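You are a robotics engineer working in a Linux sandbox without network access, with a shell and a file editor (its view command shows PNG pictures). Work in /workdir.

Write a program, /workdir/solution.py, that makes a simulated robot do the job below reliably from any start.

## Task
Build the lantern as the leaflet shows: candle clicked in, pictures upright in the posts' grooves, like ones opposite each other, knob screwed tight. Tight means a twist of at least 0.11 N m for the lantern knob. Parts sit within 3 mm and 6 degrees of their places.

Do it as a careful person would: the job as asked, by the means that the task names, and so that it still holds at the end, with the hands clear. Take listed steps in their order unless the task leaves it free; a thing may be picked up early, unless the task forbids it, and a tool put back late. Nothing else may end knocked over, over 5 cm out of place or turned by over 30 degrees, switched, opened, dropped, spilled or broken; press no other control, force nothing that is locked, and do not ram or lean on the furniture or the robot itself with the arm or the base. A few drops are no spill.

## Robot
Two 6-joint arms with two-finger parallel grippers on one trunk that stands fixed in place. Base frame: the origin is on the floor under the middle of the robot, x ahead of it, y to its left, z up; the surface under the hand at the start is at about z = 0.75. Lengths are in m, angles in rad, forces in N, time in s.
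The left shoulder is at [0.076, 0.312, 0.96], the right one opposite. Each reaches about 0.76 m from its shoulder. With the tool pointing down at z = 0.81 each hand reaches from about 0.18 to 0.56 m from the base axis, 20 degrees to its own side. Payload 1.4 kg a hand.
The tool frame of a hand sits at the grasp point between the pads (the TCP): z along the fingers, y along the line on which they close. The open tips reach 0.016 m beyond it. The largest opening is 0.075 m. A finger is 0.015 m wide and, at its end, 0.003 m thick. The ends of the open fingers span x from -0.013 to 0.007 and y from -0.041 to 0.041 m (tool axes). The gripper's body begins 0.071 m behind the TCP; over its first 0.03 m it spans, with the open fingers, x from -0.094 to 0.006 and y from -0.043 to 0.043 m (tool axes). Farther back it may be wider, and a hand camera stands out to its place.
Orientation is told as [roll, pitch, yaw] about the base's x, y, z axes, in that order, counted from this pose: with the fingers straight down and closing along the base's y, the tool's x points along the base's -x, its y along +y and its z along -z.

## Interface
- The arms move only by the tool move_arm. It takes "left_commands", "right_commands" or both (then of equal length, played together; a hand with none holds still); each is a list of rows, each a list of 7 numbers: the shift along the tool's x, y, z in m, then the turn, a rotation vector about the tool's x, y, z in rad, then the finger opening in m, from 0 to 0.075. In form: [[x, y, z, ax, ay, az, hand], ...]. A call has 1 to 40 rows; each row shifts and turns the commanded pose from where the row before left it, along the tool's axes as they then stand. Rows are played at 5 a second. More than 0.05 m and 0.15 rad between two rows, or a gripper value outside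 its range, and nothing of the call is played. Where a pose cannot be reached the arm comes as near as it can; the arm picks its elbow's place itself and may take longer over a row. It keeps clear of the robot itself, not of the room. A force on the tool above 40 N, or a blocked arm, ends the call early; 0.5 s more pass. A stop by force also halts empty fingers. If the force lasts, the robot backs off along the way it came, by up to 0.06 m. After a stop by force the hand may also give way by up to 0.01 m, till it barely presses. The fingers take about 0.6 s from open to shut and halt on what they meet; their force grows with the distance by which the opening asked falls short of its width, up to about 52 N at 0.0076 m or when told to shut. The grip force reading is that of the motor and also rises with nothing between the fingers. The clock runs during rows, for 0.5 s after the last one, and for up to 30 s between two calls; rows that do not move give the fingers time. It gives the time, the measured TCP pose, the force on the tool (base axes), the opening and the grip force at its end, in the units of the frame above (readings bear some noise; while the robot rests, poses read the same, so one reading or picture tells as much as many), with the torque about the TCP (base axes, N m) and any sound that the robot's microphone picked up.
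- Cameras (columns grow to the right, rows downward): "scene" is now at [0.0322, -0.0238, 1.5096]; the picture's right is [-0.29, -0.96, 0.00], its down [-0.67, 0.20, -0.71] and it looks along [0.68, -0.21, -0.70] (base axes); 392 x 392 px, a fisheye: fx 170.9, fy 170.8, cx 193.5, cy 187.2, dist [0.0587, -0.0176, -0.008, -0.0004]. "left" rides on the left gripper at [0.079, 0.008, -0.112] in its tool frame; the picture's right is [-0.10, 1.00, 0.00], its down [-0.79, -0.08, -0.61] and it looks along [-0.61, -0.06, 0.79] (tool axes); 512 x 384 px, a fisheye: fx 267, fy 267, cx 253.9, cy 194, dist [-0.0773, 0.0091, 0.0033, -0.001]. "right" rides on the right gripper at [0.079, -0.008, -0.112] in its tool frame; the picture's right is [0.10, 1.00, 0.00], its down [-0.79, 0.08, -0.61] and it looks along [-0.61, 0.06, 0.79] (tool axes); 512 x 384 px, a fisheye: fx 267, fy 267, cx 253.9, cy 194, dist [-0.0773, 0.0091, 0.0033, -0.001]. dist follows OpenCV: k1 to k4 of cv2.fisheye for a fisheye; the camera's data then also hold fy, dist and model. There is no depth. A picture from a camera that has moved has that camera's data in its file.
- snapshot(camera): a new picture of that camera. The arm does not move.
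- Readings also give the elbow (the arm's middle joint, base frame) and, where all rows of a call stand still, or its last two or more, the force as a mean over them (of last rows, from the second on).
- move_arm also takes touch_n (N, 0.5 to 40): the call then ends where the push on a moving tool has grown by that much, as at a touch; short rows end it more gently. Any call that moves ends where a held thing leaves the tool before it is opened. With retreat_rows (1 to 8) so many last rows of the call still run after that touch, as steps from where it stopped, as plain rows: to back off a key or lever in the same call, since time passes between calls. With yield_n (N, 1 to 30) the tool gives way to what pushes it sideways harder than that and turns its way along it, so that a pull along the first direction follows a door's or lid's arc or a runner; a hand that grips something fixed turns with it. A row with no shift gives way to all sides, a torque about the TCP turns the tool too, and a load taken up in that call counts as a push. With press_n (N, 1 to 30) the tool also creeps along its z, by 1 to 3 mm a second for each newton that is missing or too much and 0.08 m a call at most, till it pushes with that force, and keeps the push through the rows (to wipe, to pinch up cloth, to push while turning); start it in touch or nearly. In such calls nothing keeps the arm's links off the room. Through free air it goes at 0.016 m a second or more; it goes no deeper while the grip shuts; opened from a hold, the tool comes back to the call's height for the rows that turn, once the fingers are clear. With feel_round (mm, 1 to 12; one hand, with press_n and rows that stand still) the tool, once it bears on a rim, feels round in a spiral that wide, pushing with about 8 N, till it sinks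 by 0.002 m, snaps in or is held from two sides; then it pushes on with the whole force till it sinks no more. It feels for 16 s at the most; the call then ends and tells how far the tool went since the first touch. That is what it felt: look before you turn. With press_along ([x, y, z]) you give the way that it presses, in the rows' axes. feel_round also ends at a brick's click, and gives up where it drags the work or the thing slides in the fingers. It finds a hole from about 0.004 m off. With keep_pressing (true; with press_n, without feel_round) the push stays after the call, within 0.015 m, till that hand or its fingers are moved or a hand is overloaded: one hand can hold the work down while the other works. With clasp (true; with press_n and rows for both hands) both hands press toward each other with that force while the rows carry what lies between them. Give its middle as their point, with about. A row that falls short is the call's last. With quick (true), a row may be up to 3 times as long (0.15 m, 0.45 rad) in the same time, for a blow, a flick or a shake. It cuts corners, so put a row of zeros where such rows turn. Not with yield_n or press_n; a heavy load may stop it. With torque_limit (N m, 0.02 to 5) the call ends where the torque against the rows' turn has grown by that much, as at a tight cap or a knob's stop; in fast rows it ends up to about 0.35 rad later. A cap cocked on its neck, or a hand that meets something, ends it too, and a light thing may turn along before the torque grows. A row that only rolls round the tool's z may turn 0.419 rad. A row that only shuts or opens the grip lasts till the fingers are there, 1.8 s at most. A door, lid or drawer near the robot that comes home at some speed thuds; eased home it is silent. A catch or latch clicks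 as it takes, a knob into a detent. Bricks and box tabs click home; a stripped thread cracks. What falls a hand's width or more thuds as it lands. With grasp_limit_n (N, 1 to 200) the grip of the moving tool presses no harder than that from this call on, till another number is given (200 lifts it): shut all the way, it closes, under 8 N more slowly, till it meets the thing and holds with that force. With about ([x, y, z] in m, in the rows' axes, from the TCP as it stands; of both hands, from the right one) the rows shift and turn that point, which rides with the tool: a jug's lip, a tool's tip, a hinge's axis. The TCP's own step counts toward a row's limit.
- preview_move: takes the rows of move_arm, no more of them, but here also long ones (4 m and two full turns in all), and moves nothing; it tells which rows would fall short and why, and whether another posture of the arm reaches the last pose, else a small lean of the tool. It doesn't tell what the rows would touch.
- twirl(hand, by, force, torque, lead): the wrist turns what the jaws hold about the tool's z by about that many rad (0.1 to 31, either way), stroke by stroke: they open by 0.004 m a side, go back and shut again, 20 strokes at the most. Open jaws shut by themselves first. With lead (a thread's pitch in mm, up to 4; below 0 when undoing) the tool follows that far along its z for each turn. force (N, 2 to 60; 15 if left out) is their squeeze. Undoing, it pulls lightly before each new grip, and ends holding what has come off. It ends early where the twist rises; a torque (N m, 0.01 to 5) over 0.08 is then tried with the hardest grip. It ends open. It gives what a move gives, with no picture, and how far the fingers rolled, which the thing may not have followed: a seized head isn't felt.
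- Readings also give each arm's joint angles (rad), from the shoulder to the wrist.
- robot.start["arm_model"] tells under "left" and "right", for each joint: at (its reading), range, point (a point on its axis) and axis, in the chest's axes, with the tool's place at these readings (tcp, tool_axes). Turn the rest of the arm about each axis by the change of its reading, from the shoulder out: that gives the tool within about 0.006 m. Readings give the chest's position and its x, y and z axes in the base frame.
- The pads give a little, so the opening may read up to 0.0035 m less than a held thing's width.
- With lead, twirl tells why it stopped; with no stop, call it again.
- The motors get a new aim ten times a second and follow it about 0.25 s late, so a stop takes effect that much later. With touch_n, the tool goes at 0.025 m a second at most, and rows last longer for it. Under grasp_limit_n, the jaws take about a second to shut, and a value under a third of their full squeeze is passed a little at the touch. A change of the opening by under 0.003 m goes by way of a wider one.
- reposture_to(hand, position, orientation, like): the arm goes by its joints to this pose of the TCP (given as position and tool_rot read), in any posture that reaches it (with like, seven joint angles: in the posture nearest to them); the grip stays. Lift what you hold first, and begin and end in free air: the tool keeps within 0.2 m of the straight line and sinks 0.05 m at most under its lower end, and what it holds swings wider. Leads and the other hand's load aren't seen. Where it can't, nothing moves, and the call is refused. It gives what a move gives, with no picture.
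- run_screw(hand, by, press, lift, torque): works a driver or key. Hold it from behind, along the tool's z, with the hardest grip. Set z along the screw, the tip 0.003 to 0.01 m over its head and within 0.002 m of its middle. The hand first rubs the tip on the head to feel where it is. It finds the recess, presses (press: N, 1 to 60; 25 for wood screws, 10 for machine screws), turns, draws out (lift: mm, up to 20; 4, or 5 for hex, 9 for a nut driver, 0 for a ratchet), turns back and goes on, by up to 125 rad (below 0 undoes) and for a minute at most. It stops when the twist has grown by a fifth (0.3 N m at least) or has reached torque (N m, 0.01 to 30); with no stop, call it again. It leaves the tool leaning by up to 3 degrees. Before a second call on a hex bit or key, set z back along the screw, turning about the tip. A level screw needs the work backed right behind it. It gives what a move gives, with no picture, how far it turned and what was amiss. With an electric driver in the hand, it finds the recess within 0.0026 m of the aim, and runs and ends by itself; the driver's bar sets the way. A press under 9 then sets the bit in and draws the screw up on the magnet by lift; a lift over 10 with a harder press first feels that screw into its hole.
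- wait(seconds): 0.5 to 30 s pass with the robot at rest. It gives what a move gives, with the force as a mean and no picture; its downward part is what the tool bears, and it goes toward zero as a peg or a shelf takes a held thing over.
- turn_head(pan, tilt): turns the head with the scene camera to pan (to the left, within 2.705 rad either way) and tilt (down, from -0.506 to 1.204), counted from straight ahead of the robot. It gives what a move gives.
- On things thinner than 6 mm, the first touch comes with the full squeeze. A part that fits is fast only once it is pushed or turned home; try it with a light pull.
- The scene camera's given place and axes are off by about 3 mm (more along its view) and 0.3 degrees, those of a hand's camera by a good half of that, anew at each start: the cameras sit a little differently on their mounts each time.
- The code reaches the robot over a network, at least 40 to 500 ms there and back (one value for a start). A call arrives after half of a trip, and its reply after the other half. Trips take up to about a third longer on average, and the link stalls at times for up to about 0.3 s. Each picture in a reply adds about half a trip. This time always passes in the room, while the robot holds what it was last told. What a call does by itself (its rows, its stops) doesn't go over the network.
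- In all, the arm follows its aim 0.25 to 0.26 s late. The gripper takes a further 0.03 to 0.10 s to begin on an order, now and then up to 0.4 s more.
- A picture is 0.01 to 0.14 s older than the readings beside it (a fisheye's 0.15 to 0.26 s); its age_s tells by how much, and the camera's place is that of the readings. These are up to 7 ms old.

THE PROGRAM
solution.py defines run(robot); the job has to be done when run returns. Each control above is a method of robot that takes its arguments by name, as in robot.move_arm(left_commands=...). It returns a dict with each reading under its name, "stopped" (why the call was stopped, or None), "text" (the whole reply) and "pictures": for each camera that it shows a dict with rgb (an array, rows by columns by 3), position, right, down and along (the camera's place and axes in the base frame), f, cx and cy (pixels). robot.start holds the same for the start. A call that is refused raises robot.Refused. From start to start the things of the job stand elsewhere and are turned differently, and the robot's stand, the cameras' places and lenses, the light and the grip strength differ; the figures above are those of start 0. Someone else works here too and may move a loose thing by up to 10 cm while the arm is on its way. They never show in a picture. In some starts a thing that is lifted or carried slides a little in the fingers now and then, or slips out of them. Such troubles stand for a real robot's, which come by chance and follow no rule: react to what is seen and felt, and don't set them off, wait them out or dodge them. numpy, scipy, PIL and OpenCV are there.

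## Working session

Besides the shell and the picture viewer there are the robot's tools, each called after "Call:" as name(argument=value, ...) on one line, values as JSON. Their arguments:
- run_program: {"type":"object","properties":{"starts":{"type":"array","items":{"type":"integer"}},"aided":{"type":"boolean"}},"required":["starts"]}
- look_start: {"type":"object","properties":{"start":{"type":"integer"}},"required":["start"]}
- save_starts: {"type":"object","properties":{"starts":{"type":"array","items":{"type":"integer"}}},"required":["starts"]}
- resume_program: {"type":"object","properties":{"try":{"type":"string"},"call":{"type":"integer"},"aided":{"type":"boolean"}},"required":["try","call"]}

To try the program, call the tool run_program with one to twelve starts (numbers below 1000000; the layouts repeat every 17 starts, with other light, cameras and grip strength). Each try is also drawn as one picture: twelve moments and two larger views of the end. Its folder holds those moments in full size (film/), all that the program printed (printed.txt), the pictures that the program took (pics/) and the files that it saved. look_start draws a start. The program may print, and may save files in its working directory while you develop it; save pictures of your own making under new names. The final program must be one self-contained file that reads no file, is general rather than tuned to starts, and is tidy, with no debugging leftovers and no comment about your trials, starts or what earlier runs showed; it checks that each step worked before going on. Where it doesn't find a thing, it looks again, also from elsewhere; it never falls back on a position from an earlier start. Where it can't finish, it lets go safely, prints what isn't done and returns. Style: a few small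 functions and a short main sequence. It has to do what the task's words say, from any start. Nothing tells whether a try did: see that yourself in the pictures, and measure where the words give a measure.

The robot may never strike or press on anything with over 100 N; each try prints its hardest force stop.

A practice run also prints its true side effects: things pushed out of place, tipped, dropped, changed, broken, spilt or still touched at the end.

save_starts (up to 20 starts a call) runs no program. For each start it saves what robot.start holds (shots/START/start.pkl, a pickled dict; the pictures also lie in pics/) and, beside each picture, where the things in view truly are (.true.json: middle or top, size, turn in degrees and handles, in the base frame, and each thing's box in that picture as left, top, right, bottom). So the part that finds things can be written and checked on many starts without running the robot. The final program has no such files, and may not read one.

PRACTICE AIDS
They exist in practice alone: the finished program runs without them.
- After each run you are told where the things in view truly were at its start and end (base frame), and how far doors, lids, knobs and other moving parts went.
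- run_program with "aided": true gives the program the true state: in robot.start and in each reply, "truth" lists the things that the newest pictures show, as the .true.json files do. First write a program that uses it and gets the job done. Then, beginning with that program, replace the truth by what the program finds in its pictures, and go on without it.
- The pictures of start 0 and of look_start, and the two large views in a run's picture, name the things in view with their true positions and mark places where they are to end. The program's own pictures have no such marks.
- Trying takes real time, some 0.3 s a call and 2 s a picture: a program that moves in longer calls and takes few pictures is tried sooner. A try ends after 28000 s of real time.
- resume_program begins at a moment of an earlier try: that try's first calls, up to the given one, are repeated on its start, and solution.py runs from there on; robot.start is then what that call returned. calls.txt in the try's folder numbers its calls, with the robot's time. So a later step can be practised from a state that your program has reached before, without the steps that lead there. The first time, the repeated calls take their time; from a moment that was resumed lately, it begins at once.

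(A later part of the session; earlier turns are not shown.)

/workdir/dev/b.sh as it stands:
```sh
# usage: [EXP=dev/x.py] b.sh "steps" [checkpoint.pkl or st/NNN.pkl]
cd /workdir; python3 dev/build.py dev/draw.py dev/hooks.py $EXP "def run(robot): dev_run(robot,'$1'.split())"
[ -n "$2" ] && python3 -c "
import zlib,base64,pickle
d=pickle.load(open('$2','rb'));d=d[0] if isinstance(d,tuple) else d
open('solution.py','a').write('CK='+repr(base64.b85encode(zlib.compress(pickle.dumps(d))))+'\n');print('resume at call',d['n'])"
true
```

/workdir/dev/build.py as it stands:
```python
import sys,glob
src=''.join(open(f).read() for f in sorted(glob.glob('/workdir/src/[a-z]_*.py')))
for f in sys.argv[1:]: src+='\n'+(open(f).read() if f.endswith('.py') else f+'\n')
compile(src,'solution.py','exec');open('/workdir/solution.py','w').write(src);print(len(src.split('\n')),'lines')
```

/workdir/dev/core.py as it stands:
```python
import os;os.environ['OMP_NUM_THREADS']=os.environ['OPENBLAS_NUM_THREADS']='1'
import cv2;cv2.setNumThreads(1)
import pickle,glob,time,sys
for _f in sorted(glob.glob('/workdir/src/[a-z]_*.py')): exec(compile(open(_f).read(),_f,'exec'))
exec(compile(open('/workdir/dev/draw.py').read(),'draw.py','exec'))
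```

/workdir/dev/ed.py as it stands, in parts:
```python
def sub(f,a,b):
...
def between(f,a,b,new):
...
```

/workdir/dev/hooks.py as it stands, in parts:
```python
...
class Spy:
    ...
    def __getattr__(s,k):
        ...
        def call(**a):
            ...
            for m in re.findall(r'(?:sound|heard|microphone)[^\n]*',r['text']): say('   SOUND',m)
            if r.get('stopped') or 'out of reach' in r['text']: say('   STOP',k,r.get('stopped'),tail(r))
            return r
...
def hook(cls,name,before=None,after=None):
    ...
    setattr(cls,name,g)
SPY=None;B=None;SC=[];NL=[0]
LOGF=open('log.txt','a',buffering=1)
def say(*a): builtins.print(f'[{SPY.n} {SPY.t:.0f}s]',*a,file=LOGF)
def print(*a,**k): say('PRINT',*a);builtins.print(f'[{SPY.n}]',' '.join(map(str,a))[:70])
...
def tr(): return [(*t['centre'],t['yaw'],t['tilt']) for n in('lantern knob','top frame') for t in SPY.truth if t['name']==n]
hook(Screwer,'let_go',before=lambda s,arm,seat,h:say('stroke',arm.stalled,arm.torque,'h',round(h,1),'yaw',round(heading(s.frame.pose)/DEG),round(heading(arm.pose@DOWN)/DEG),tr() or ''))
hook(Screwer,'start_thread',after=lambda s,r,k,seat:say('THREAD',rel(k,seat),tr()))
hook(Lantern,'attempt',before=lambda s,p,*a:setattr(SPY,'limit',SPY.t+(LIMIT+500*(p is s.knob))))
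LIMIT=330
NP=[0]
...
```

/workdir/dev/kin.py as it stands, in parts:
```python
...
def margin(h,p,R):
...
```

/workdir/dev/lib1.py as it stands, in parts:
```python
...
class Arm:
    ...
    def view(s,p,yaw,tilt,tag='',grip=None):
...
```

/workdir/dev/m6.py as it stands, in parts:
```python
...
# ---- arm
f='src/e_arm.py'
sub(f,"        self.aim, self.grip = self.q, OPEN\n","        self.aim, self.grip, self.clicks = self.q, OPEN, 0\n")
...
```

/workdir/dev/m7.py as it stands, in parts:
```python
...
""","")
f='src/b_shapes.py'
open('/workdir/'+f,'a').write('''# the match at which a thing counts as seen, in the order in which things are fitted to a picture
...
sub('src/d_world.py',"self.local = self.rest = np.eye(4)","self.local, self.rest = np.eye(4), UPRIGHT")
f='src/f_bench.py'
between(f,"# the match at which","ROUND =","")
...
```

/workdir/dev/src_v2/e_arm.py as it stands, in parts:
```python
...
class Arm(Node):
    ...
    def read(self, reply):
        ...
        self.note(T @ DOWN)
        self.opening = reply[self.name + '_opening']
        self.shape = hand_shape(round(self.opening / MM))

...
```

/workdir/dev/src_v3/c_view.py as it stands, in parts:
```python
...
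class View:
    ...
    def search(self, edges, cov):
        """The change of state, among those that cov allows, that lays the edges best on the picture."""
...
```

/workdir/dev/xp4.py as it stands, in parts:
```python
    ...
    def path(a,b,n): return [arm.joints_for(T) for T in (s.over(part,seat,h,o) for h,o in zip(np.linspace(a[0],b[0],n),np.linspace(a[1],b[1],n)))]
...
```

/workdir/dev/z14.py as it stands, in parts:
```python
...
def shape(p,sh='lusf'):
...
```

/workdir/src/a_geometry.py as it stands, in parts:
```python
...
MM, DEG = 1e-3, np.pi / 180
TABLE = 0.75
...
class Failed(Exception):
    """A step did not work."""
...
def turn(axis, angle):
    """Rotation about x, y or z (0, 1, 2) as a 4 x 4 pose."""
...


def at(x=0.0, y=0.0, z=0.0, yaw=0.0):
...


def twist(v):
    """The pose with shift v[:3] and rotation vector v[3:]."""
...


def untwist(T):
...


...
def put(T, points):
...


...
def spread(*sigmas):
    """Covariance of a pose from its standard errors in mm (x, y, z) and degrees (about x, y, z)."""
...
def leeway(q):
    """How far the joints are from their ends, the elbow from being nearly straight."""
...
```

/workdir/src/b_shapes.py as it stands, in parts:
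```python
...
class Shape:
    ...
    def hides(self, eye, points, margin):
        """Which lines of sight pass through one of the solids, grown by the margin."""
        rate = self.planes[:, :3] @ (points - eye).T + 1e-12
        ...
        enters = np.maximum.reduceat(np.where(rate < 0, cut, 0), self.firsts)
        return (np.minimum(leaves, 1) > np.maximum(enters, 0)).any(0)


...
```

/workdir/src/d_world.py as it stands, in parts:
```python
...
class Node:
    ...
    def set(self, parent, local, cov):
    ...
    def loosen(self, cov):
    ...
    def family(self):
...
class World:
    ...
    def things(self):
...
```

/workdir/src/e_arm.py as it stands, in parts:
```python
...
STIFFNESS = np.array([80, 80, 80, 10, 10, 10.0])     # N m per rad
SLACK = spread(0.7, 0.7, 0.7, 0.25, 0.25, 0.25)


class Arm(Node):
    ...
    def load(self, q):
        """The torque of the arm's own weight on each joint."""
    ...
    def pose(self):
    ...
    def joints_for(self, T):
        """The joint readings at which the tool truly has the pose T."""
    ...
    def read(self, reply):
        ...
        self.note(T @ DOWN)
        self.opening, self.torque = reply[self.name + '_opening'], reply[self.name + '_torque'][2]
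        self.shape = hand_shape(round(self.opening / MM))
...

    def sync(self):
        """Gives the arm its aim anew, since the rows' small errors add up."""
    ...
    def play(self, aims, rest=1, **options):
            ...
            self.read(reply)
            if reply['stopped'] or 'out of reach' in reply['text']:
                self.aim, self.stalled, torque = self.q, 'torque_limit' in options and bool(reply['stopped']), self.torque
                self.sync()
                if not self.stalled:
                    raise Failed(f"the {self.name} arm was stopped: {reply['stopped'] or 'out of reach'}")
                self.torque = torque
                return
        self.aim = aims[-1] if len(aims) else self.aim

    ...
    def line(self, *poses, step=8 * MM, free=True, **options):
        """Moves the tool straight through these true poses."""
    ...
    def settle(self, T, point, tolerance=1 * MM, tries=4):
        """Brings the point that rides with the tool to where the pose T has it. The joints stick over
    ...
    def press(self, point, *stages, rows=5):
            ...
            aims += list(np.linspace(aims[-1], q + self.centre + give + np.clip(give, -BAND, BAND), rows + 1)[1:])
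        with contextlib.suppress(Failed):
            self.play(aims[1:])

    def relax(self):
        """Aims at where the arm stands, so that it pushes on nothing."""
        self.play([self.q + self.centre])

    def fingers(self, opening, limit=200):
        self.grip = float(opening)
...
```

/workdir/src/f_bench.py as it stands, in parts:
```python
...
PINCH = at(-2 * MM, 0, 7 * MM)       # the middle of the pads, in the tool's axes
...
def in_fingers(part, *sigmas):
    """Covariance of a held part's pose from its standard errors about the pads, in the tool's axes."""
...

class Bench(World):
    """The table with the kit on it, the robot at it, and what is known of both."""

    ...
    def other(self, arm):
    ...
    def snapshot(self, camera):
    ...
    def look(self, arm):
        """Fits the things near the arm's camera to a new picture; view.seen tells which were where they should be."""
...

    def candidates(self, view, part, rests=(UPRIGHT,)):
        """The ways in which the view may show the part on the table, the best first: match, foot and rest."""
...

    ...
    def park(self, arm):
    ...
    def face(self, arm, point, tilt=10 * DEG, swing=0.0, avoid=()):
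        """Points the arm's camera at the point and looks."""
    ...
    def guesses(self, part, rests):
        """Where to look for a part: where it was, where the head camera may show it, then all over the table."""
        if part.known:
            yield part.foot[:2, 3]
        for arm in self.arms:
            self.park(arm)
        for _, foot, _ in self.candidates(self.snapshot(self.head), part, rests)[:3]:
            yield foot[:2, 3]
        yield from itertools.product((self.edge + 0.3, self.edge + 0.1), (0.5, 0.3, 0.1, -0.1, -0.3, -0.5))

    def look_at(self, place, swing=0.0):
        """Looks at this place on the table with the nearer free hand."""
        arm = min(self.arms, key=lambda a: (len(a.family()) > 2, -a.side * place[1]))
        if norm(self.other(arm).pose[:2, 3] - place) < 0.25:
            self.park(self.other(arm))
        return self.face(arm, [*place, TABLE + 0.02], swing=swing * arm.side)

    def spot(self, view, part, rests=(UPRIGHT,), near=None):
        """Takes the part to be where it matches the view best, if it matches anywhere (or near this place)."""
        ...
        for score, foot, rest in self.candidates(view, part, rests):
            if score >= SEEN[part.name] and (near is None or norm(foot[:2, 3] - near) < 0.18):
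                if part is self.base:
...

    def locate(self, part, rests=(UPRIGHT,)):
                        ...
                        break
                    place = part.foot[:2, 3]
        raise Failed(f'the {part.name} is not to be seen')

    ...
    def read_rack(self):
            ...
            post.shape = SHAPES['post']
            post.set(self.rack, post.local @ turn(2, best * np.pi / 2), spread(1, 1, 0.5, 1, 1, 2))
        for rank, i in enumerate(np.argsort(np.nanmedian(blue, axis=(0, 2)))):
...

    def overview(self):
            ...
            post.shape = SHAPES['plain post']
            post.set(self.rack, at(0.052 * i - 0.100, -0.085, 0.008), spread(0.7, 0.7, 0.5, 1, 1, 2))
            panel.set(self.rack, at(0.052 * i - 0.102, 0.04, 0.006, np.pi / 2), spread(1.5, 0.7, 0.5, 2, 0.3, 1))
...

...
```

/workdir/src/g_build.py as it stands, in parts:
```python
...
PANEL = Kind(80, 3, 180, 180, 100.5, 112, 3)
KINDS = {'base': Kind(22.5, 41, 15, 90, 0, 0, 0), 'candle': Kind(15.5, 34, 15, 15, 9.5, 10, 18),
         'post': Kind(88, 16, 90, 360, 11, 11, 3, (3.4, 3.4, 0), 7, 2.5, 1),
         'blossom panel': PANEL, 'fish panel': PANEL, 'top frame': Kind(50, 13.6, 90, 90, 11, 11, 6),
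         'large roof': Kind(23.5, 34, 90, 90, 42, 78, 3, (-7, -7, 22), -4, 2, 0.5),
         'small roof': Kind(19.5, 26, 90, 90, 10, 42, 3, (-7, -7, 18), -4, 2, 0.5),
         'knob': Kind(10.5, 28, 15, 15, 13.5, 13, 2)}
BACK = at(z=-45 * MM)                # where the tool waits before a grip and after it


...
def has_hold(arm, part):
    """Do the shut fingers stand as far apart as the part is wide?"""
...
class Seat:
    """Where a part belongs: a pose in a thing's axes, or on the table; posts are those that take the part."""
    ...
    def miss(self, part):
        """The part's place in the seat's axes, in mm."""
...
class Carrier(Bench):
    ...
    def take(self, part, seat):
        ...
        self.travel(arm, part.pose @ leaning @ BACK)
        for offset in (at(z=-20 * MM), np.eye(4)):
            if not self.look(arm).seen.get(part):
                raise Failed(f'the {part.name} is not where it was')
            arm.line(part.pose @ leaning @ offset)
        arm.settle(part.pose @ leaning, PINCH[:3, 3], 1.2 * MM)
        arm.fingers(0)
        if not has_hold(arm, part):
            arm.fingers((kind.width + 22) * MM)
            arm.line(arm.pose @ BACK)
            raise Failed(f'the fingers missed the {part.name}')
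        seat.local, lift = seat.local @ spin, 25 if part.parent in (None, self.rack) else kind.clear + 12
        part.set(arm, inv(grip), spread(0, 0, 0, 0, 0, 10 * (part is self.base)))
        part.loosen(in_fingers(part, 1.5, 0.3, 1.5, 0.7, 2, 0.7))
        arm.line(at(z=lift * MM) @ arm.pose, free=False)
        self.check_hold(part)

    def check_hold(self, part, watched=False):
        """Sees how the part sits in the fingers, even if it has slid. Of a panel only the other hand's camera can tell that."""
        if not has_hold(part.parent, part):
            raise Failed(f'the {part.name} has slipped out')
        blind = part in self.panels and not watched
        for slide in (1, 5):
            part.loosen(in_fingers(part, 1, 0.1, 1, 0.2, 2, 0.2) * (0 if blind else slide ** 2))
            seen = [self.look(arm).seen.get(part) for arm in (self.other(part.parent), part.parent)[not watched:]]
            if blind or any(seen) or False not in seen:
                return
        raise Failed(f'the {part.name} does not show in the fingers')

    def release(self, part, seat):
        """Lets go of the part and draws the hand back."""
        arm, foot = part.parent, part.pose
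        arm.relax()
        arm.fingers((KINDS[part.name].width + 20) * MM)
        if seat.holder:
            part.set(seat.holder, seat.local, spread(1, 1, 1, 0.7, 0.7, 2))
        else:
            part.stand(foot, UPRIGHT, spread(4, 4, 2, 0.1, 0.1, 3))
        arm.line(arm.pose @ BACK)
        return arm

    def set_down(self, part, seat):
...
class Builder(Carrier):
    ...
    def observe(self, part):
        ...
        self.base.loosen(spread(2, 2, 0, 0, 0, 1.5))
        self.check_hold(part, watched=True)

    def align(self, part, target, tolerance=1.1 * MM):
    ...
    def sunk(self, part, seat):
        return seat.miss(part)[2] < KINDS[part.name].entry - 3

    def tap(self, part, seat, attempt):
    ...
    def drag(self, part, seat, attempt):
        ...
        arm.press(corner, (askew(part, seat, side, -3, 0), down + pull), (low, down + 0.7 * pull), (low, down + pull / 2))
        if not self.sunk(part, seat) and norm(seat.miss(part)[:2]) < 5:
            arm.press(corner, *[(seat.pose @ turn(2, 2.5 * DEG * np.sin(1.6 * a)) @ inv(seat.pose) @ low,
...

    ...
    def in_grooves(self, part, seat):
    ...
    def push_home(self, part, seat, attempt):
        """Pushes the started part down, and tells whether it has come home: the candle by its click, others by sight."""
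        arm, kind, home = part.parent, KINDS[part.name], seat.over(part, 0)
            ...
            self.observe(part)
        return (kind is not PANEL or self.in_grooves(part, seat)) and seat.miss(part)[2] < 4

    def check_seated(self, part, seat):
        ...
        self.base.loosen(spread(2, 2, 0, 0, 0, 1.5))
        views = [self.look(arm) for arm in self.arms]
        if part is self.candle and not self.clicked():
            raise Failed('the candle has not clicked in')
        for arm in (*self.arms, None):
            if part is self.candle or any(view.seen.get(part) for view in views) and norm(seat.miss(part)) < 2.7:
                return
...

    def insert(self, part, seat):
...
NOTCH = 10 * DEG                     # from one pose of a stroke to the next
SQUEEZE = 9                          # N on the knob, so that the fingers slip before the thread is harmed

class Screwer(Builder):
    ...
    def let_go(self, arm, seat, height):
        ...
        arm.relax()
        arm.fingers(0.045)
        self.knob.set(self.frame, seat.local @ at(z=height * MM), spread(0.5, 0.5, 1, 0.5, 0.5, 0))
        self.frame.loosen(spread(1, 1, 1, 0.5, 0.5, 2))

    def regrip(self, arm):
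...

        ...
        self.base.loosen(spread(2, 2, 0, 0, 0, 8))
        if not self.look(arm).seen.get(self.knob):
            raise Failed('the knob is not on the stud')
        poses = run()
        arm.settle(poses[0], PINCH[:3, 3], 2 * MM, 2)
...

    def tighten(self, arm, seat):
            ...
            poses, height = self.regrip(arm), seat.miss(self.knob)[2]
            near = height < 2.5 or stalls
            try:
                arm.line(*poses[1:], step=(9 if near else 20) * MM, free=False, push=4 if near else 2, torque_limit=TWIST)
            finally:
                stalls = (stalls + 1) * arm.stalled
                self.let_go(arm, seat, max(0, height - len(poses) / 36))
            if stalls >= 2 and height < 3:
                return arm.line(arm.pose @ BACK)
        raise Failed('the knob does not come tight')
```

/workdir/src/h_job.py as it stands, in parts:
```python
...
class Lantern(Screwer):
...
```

```bash
cd /workdir; cp -r src dev/src_v4; cat > dev/e1.py <<'E'
import sys;sys.path.insert(0,'dev')
from ed import *
# own camera body must not hide everything
sub('src/b_shapes.py','''        """Which lines of sight pass through one of the solids, grown by the margin."""''','''        """Which lines of sight enter one of the solids, grown by the margin."""''')
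sub('src/b_shapes.py',"return (np.minimum(leaves, 1) > np.maximum(enters, 0)).any(0)","return ((np.minimum(leaves, 1) > enters) & (enters > 0)).any(0)")
f='src/e_arm.py'
between(f,"            if reply['stopped'] or 'out of reach'","        self.aim = aims[-1]",'''            if reply['stopped'] or 'out of reach' in reply['text']:
                self.aim, self.stalled = self.q, 'torque grew' in (reply['stopped'] or '')
                self.sync()
                if self.stalled:
                    return
                raise Failed(f"the {self.name} arm was stopped: {reply['stopped'] or 'out of reach'}")
''')
sub(f,"self.opening, self.torque = reply[self.name + '_opening'], reply[self.name + '_torque'][2]","self.opening = reply[self.name + '_opening']")
sub(f,'''    def fingers(self, opening''','''    def withdraw(self):
        """Draws the hand back along its fingers, as far as the joints let it."""
        poses = [self.pose @ twist(untwist(BACK) * k / 6) for k in range(1, 7)]
        self.line(self.pose, *itertools.takewhile(lambda T: leeway(self.joints_for(T)) > 0.04, poses))

    def fingers(self, opening''')
sub(f,"SLACK = spread(0.7, 0.7, 0.7, 0.25, 0.25, 0.25)\n","SLACK = spread(0.7, 0.7, 0.7, 0.25, 0.25, 0.25)\nBACK = at(z=-45 * MM)                # where the tool waits before a grip and after it\n")
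f='src/f_bench.py'
sub(f,'''class Bench(World):''','''def missing(views, things):
    """Do the views show none of the things, though one of them should have shown?"""
    seen = [view.seen.get(thing) for view in views for thing in things]
    return False in seen and not any(seen)


class Bench(World):''')
sub(f,'''    def candidates(self''','''    def expect(self, arm, things):
        """Makes sure that one of the things is where it should be; a second look allows for the arm being off."""
        if missing([self.look(arm)], things):
            arm.loosen(spread(5, 5, 5, 1, 1, 1))
            if missing([self.look(arm)], things):
                raise Failed(f'the {things[0].name} is not where it was')

    def candidates(self''')
between(f,"        if part.known:\n            yield part.foot","    def spot(",'''        if part.known:
            yield put(part.pose, part.shape.middle)
        for arm in self.arms:
            self.park(arm)
        for _, foot, _ in self.candidates(self.snapshot(self.head), part, rests)[:3]:
            yield put(foot, [0, 0, 0.02])
        yield from np.array([(self.edge + x, y, TABLE + 0.02) for x in (0.3, 0.1) for y in np.arange(0.5, -0.6, -0.2)])

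    def look_at(self, place, swing=0.0):
        """Looks at this place with the nearer free hand."""
        arm = min(self.arms, key=lambda a: (len(a.family()) > 2, -a.side * place[1]))
        if norm(self.other(arm).pose[:2, 3] - place[:2]) < 0.25:
            self.park(self.other(arm))
        return self.face(arm, place, swing=swing * arm.side)

''')
sub(f,"norm(foot[:2, 3] - near) < 0.18","norm(foot[:2, 3] - near[:2]) < 0.18")
sub(f,"                    place = part.foot[:2, 3]\n","                    place = put(part.pose, part.shape.middle)\n")
sub(f,"post.set(self.rack, post.local @ turn(2, best * np.pi / 2), spread(1, 1, 0.5, 1, 1, 2))","post.set(self.rack, at(*post.local[:3, 3], best * np.pi / 2), spread(1, 1, 0.5, 0.7, 0.7, 0.4))")
sub(f,"spread(0.7, 0.7, 0.5, 1, 1, 2))","spread(0.7, 0.7, 0.5, 0.7, 0.7, 0.4))")
f='src/g_build.py'
sub(f,"BACK = at(z=-45 * MM)                # where the tool waits before a grip and after it\n","")
between(f,"        for offset in (at(z=-20 * MM), np.eye(4)):","    def release(",'''        for offset in (at(z=-20 * MM), np.eye(4)):
            self.expect(arm, [part, self.rack] if part.parent is self.rack else [part])
            arm.line(part.pose @ leaning @ offset)
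        arm.settle(part.pose @ leaning, PINCH[:3, 3], 1.2 * MM)
        arm.fingers(0)
        if not has_hold(arm, part):
            arm.fingers((kind.width + 22) * MM)
            arm.withdraw()
            raise Failed(f'the fingers missed the {part.name}')
        seat.local = seat.local @ spin
        self.lift(part, arm, grip)

    def lift(self, part, arm, grip):
        """Lifts the gripped part. A post that takes the rack along is put back."""
        origin, start = Seat(part.parent, part.local), arm.pose
        top = at(z=(25 if origin.holder in (None, self.rack) else KINDS[part.name].clear + 12) * MM) @ start
        part.set(arm, inv(grip), spread(0, 0, 0, 0, 0, 10 * (part is self.base)))
        part.loosen(in_fingers(part, 1.5, 0.3, 1.5, 0.7, 2, 0.7))
        arm.line(top, free=False)
        self.rack.loosen(spread(2, 2, 0, 0, 0, 0.7) * (origin.holder is self.rack))
        if missing(self.check_hold(part), [self.rack]) and origin.holder is self.rack and part in self.posts:
            arm.line(start, free=False)
            if arm.pose[2, 3] < start[2, 3] + 5 * MM:
                self.release(part, origin)
                raise Failed('the post sticks in the rack')
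            arm.line(top, free=False)

    def check_hold(self, part, watched=False):
        """Sees how the part sits in the fingers, even if it has slid. Of a panel only the other hand's camera can tell that."""
        if not has_hold(part.parent, part):
            raise Failed(f'the {part.name} has slipped out')
        blind = part in self.panels and not watched
        for slide in (1, 5):
            part.loosen(in_fingers(part, 1, 0.1, 1, 0.2, 2, 0.2) * (0 if blind else slide ** 2))
            views = [self.look(arm) for arm in (self.other(part.parent), part.parent)[not watched:]]
            if blind or not missing(views, [part]):
                return views
        raise Failed(f'the {part.name} does not show in the fingers')

''')
sub(f,"        arm.line(arm.pose @ BACK)\n        return arm\n","        arm.withdraw()\n")
sub(f,'''        self.check_hold(part, watched=True)
''','''        if missing(self.check_hold(part, watched=True), self.base.family()):
            raise Failed('the lantern is not where it was')
''')
sub(f,'''        return seat.miss(part)[2] < KINDS[part.name].entry - 3
''','''        return seat.miss(part)[2] < KINDS[part.name].entry - 3 and norm(seat.miss(part)[:2]) < 5.5
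''')
sub(f,"if not self.sunk(part, seat) and norm(seat.miss(part)[:2]) < 5:","if not self.sunk(part, seat) and norm(seat.miss(part)[:2]) < 5:")
sub(f,"the candle by its click, others by sight","the candle by its click, a panel by its depth, others by sight")
sub(f,"return (kind is not PANEL or self.in_grooves(part, seat)) and seat.miss(part)[2] < 4","return self.sunk(part, seat) and seat.miss(part)[2] < 4")
sub(f,"any(view.seen.get(part) for view in views) and norm(seat.miss(part)) < 2.7:","any(view.seen.get(part) for view in views) and norm(seat.miss(part)) < slack:")
sub(f,"        views = [self.look(arm) for arm in self.arms]\n        if part is self.candle and not","        views, slack = [self.look(arm) for arm in self.arms], 4.5 if part in self.panels else 2.7\n        if part is self.candle and not")
sub(f,"SQUEEZE = 9                          # N on the knob, so that the fingers slip before the thread is harmed","SQUEEZE = 22                         # N on the knob, so that the fingers slip before the thread is harmed")
sub(f,'''        if not self.look(arm).seen.get(self.knob):
            raise Failed('the knob is not on the stud')
''','''        self.expect(arm, [self.knob])
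''')
between(f,"            near = height < 2.5 or stalls\n","        raise Failed('the knob does not come tight')",'''            near = height < 2.5 or stalls
            with contextlib.suppress(Failed):
                arm.line(*poses[1:], step=(9 if near else 20) * MM, free=False, push=5 if near else 2, torque_limit=TWIST)
            stalls = (stalls + 1) * arm.stalled
            self.let_go(arm, seat, max(0, height - len(poses) / 36))
            if stalls >= 2 and height < 3:
                return arm.withdraw()
''')
f='src/h_job.py'
sub(f,'''                arm.fingers(0.045)
                arm.line(arm.pose @ BACK)
                self.recover(self.knob, seat)
''','''                with contextlib.suppress(Failed):
                    arm.fingers(0.045)
                    arm.withdraw()
                    self.recover(self.knob, seat)
''')
sub('dev/hooks.py',"say('stroke',arm.stalled,arm.torque,","say('stroke',arm.stalled,TQ[0],")
sub('dev/hooks.py',"            if r.get('stopped') or","            if 'torque_limit' in a: TQ[0]=(r['left_torque'][2],r['right_torque'][2])\n            if r.get('stopped') or")
sub('dev/hooks.py',"SPY=None;B=None;","TQ=[0];SPY=None;B=None;")
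E
python3 dev/e1.py; cat dev/ed.py; grep -n "BACK" src/*.py | cut -c1-150; grep -n "release(" src/*.py | cut -c1-120; cat > dev/t1.py <<'E'
import json,glob
for f in sorted(glob.glob('/workdir/shots/*/pics/*scene.true.json'))[:20]:
    d=json.load(open(f));d=d if isinstance(d,list) else d.get('things',d)
    print([(t['yaw']%90 if 'yaw' in t else t.get('turn'),) for t in d if 'post' in t['name'] or 'rack' in t['name']],end='; ')
E
python3 dev/t1.py
```

```text
def sub(f,a,b):
    f='/workdir/'+f;s=open(f).read();assert s.count(a)>=1,(f,a);open(f,'w').write(s.replace(a,b))
def between(f,a,b,new):
    f='/workdir/'+f;s=open(f).read();i=s.index(a);j=s.index(b,i) if b else len(s);open(f,'w').write(s[:i]+new+s[j:])
src/e_arm.py:8:BACK = at(z=-45 * MM)                # where the tool waits before a grip and after it
src/e_arm.py:170:        poses = [self.pose @ twist(untwist(BACK) * k / 6) for k in range(1, 7)]
src/g_build.py:67:            cost = max(strain(arm.joints_for(U)) for U in (T, T @ BACK, at(z=lift) @ T)) + abs(lean) / 2
src/g_build.py:68:            room = cost < np.inf and gap([(hand, T), (hand, T @ BACK)], obstacles, 12 * MM)
src/g_build.py:93:        if gap([(hand_shape(75), part.pose @ leaning @ BACK)], [(hand_shape(75), self.other(arm).pose)], 0.08) < 0.08:
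src/g_build.py:96:        self.travel(arm, part.pose @ leaning @ BACK)
src/g_build.py:414:            self.travel(arm, poses[0] @ BACK)
src/g_build.py:120:                self.release(part, origin)
src/g_build.py:136:    def release(self, part, seat):
src/g_build.py:155:        self.release(part, seat)
src/g_build.py:334:                self.release(part, seat)
[(0.0,), (0.0,), (0.0,), (0.0,), (0.0,)]; [(89.0,), (89.0,), (89.0,), (89.0,), (89.0,)]; [(2.0,), (2.0,), (2.0,), (2.0,), (2.0,)]; [(89.0,), (89.0,), (89.0,), (89.0,), (89.0,)]; [(1.0,), (1.0,), (1.0,), (1.0,)]; [(1.0,), (1.0,), (1.0,), (2.0,), (1.0,)]; [(0.0,), (0.0,), (0.0,), (0.0,), (0.0,)]; [(0.0,), (0.0,), (0.0,), (0.0,), (0.0,)]; [(3.0,), (3.0,), (3.0,), (3.0,), (3.0,)]; [(87.0,), (87.0,), (87.0,), (87.0,), (87.0,)]; [(88.0,), (88.0,), (88.0,), (88.0,), (88.0,)]; [(7.0,), (7.0,), (7.0,), (7.0,), (7.0,)]; [(87.0,), (87.0,), (87.0,), (87.0,), (87.0,)]; [(87.0,), (87.0,), (87.0,), (87.0,), (87.0,)]; [(0.0,), (0.0,), (0.0,), (0.0,), (0.0,)]; [(87.0,), (87.0,), (87.0,), (87.0,)]; [(0.0,), (0.0,), (0.0,), (0.0,)]; 
```

```bash
cd /workdir; grep -h "START.*True\|HOME True" runs/02[67]*/log.txt | python3 -c "
import sys,re,numpy as np,collections
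d=collections.defaultdict(list)
for l in sys.stdin:
    m=re.search(r'(START \D+|HOME).*True \[(.*?)\]',l);v=np.array(m[2].split(),float);d[m[1]].append(np.hypot(*v[:2]))
for k,v in d.items(): print(k,len(v),np.sort(v)[-6:].round(1))"
cat >> dev/hooks.py <<'E'
ARM=[None]
hook(Screwer,'regrip',before=lambda s,arm:ARM.__setitem__(0,arm))
def ladder(s):
    global SQUEEZE
    arm=ARM[0];s.look(arm);say('DONE',[(t['name'][-6:],t['centre'],t['yaw'],t['tilt']) for t in SPY.truth if t['centre'][2]>0.79 and t['centre'][1]>-0.45])
    if int(SPY.start['left_position'][0]*1e4)%3: return
    SPY.limit=1e9;SQUEEZE=52
    for lim in (0.2,0.25,0.3,0.4,0.55):
        poses=s.regrip(arm);say('LADDER',lim,tr())
        with contextlib.suppress(Failed): arm.line(*poses[1:6],step=6*MM,free=False,push=10,torque_limit=lim)
        s.let_go(arm,Seat(s.frame,at(z=0.077)),0)
    s.look(arm);say('LADDER end',tr());arm.withdraw()
Lantern.ladder=ladder
E
sed -i 's/^LIMIT=330/LIMIT=400/' dev/hooks.py
sh dev/b.sh "survey place_base insert_candle insert_posts insert_panels put_on_top screw_knob ladder clear_hands"; python3 dev/dry.py 3 15 2>&1 | tail -5
```

```text
START candle  88 [3.1 3.4 3.7 3.9 3.9 5.3]
HOME 146 [ 6.   9.1 13.  13.5 21.6 27.1]
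START post  70 [ 3.7  4.   4.   4.2  4.3 19.7]
START blossom panel  53 [4.1 4.4 4.6 5.  5.3 5.4]
START fish panel  28 [3.5 3.5 3.8 4.  4.8 5. ]
START top frame  7 [0.6 1.3 1.5 1.6 1.7 2.4]
START large roof  7 [2.  2.4 2.6 2.9 3.1 5.7]
START small roof  7 [1.1 1.1 1.1 2.9 3.  3. ]
START knob  7 [0.6 0.9 1.  1.1 1.5 2.1]
1709 lines
3: base:r1.1 t20 19>35 @ [ 0.36 -0.07] -10 1.0 candl:l1.5 t30 -59>-40/31 post:l1.7 t35 -2>-10/34 post:l1.6 t35 -2>-10/31 post:l1.5 t30 -2>-10/34 post:l1.3 t25 -2>-10/31 bloss:l1.7 t30 -92>-10/28 bloss:l3.1 t35 -92>-10/31 fish :l1.8 t30 -92>-100/31 fish :l2.9 t40 -92>-100/28 top f:r1.3 t25 1>80/31 large:r1.4 t30 1>80/31 small:r1.5 t30 1>80/31 knob:r1.3 t30 -31>50 first 150t30/28 then 150t0 [24s 157]
15: base:r1.2 t20 12>85 @ [ 0.28 -0.09] -20 0.7 candl:l2.0 t10 -4>-65/34 post:l1.5 t30 0>-20/34 post:l1.3 t30 0>-20/31 post:l1.4 t25 0>-20/37 post:l1.3 t25 0>-20/31 bloss:l1.5 t25 -90>-20/28 bloss:l2.0 t30 -90>-20/31 fish :l1.6 t25 -90>-110/31 fish :l2.3 t35 -90>-110/31 top f:r1.4 t20 1>70/34 large:r1.2 t25 1>70/31 small:r1.3 t25 9>70/31 knob:r1.9 t20 83>40 first 150t20/34 then 150t0 [25s 157]
```

```bash
cd /workdir; sed -i 's/norm(seat.miss(part)\[:2\]) < 5.5/norm(seat.miss(part)[:2]) < 8/' src/g_build.py; sh dev/b.sh "survey place_base insert_candle insert_posts insert_panels put_on_top screw_knob ladder clear_hands"
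```

```text
1709 lines
```

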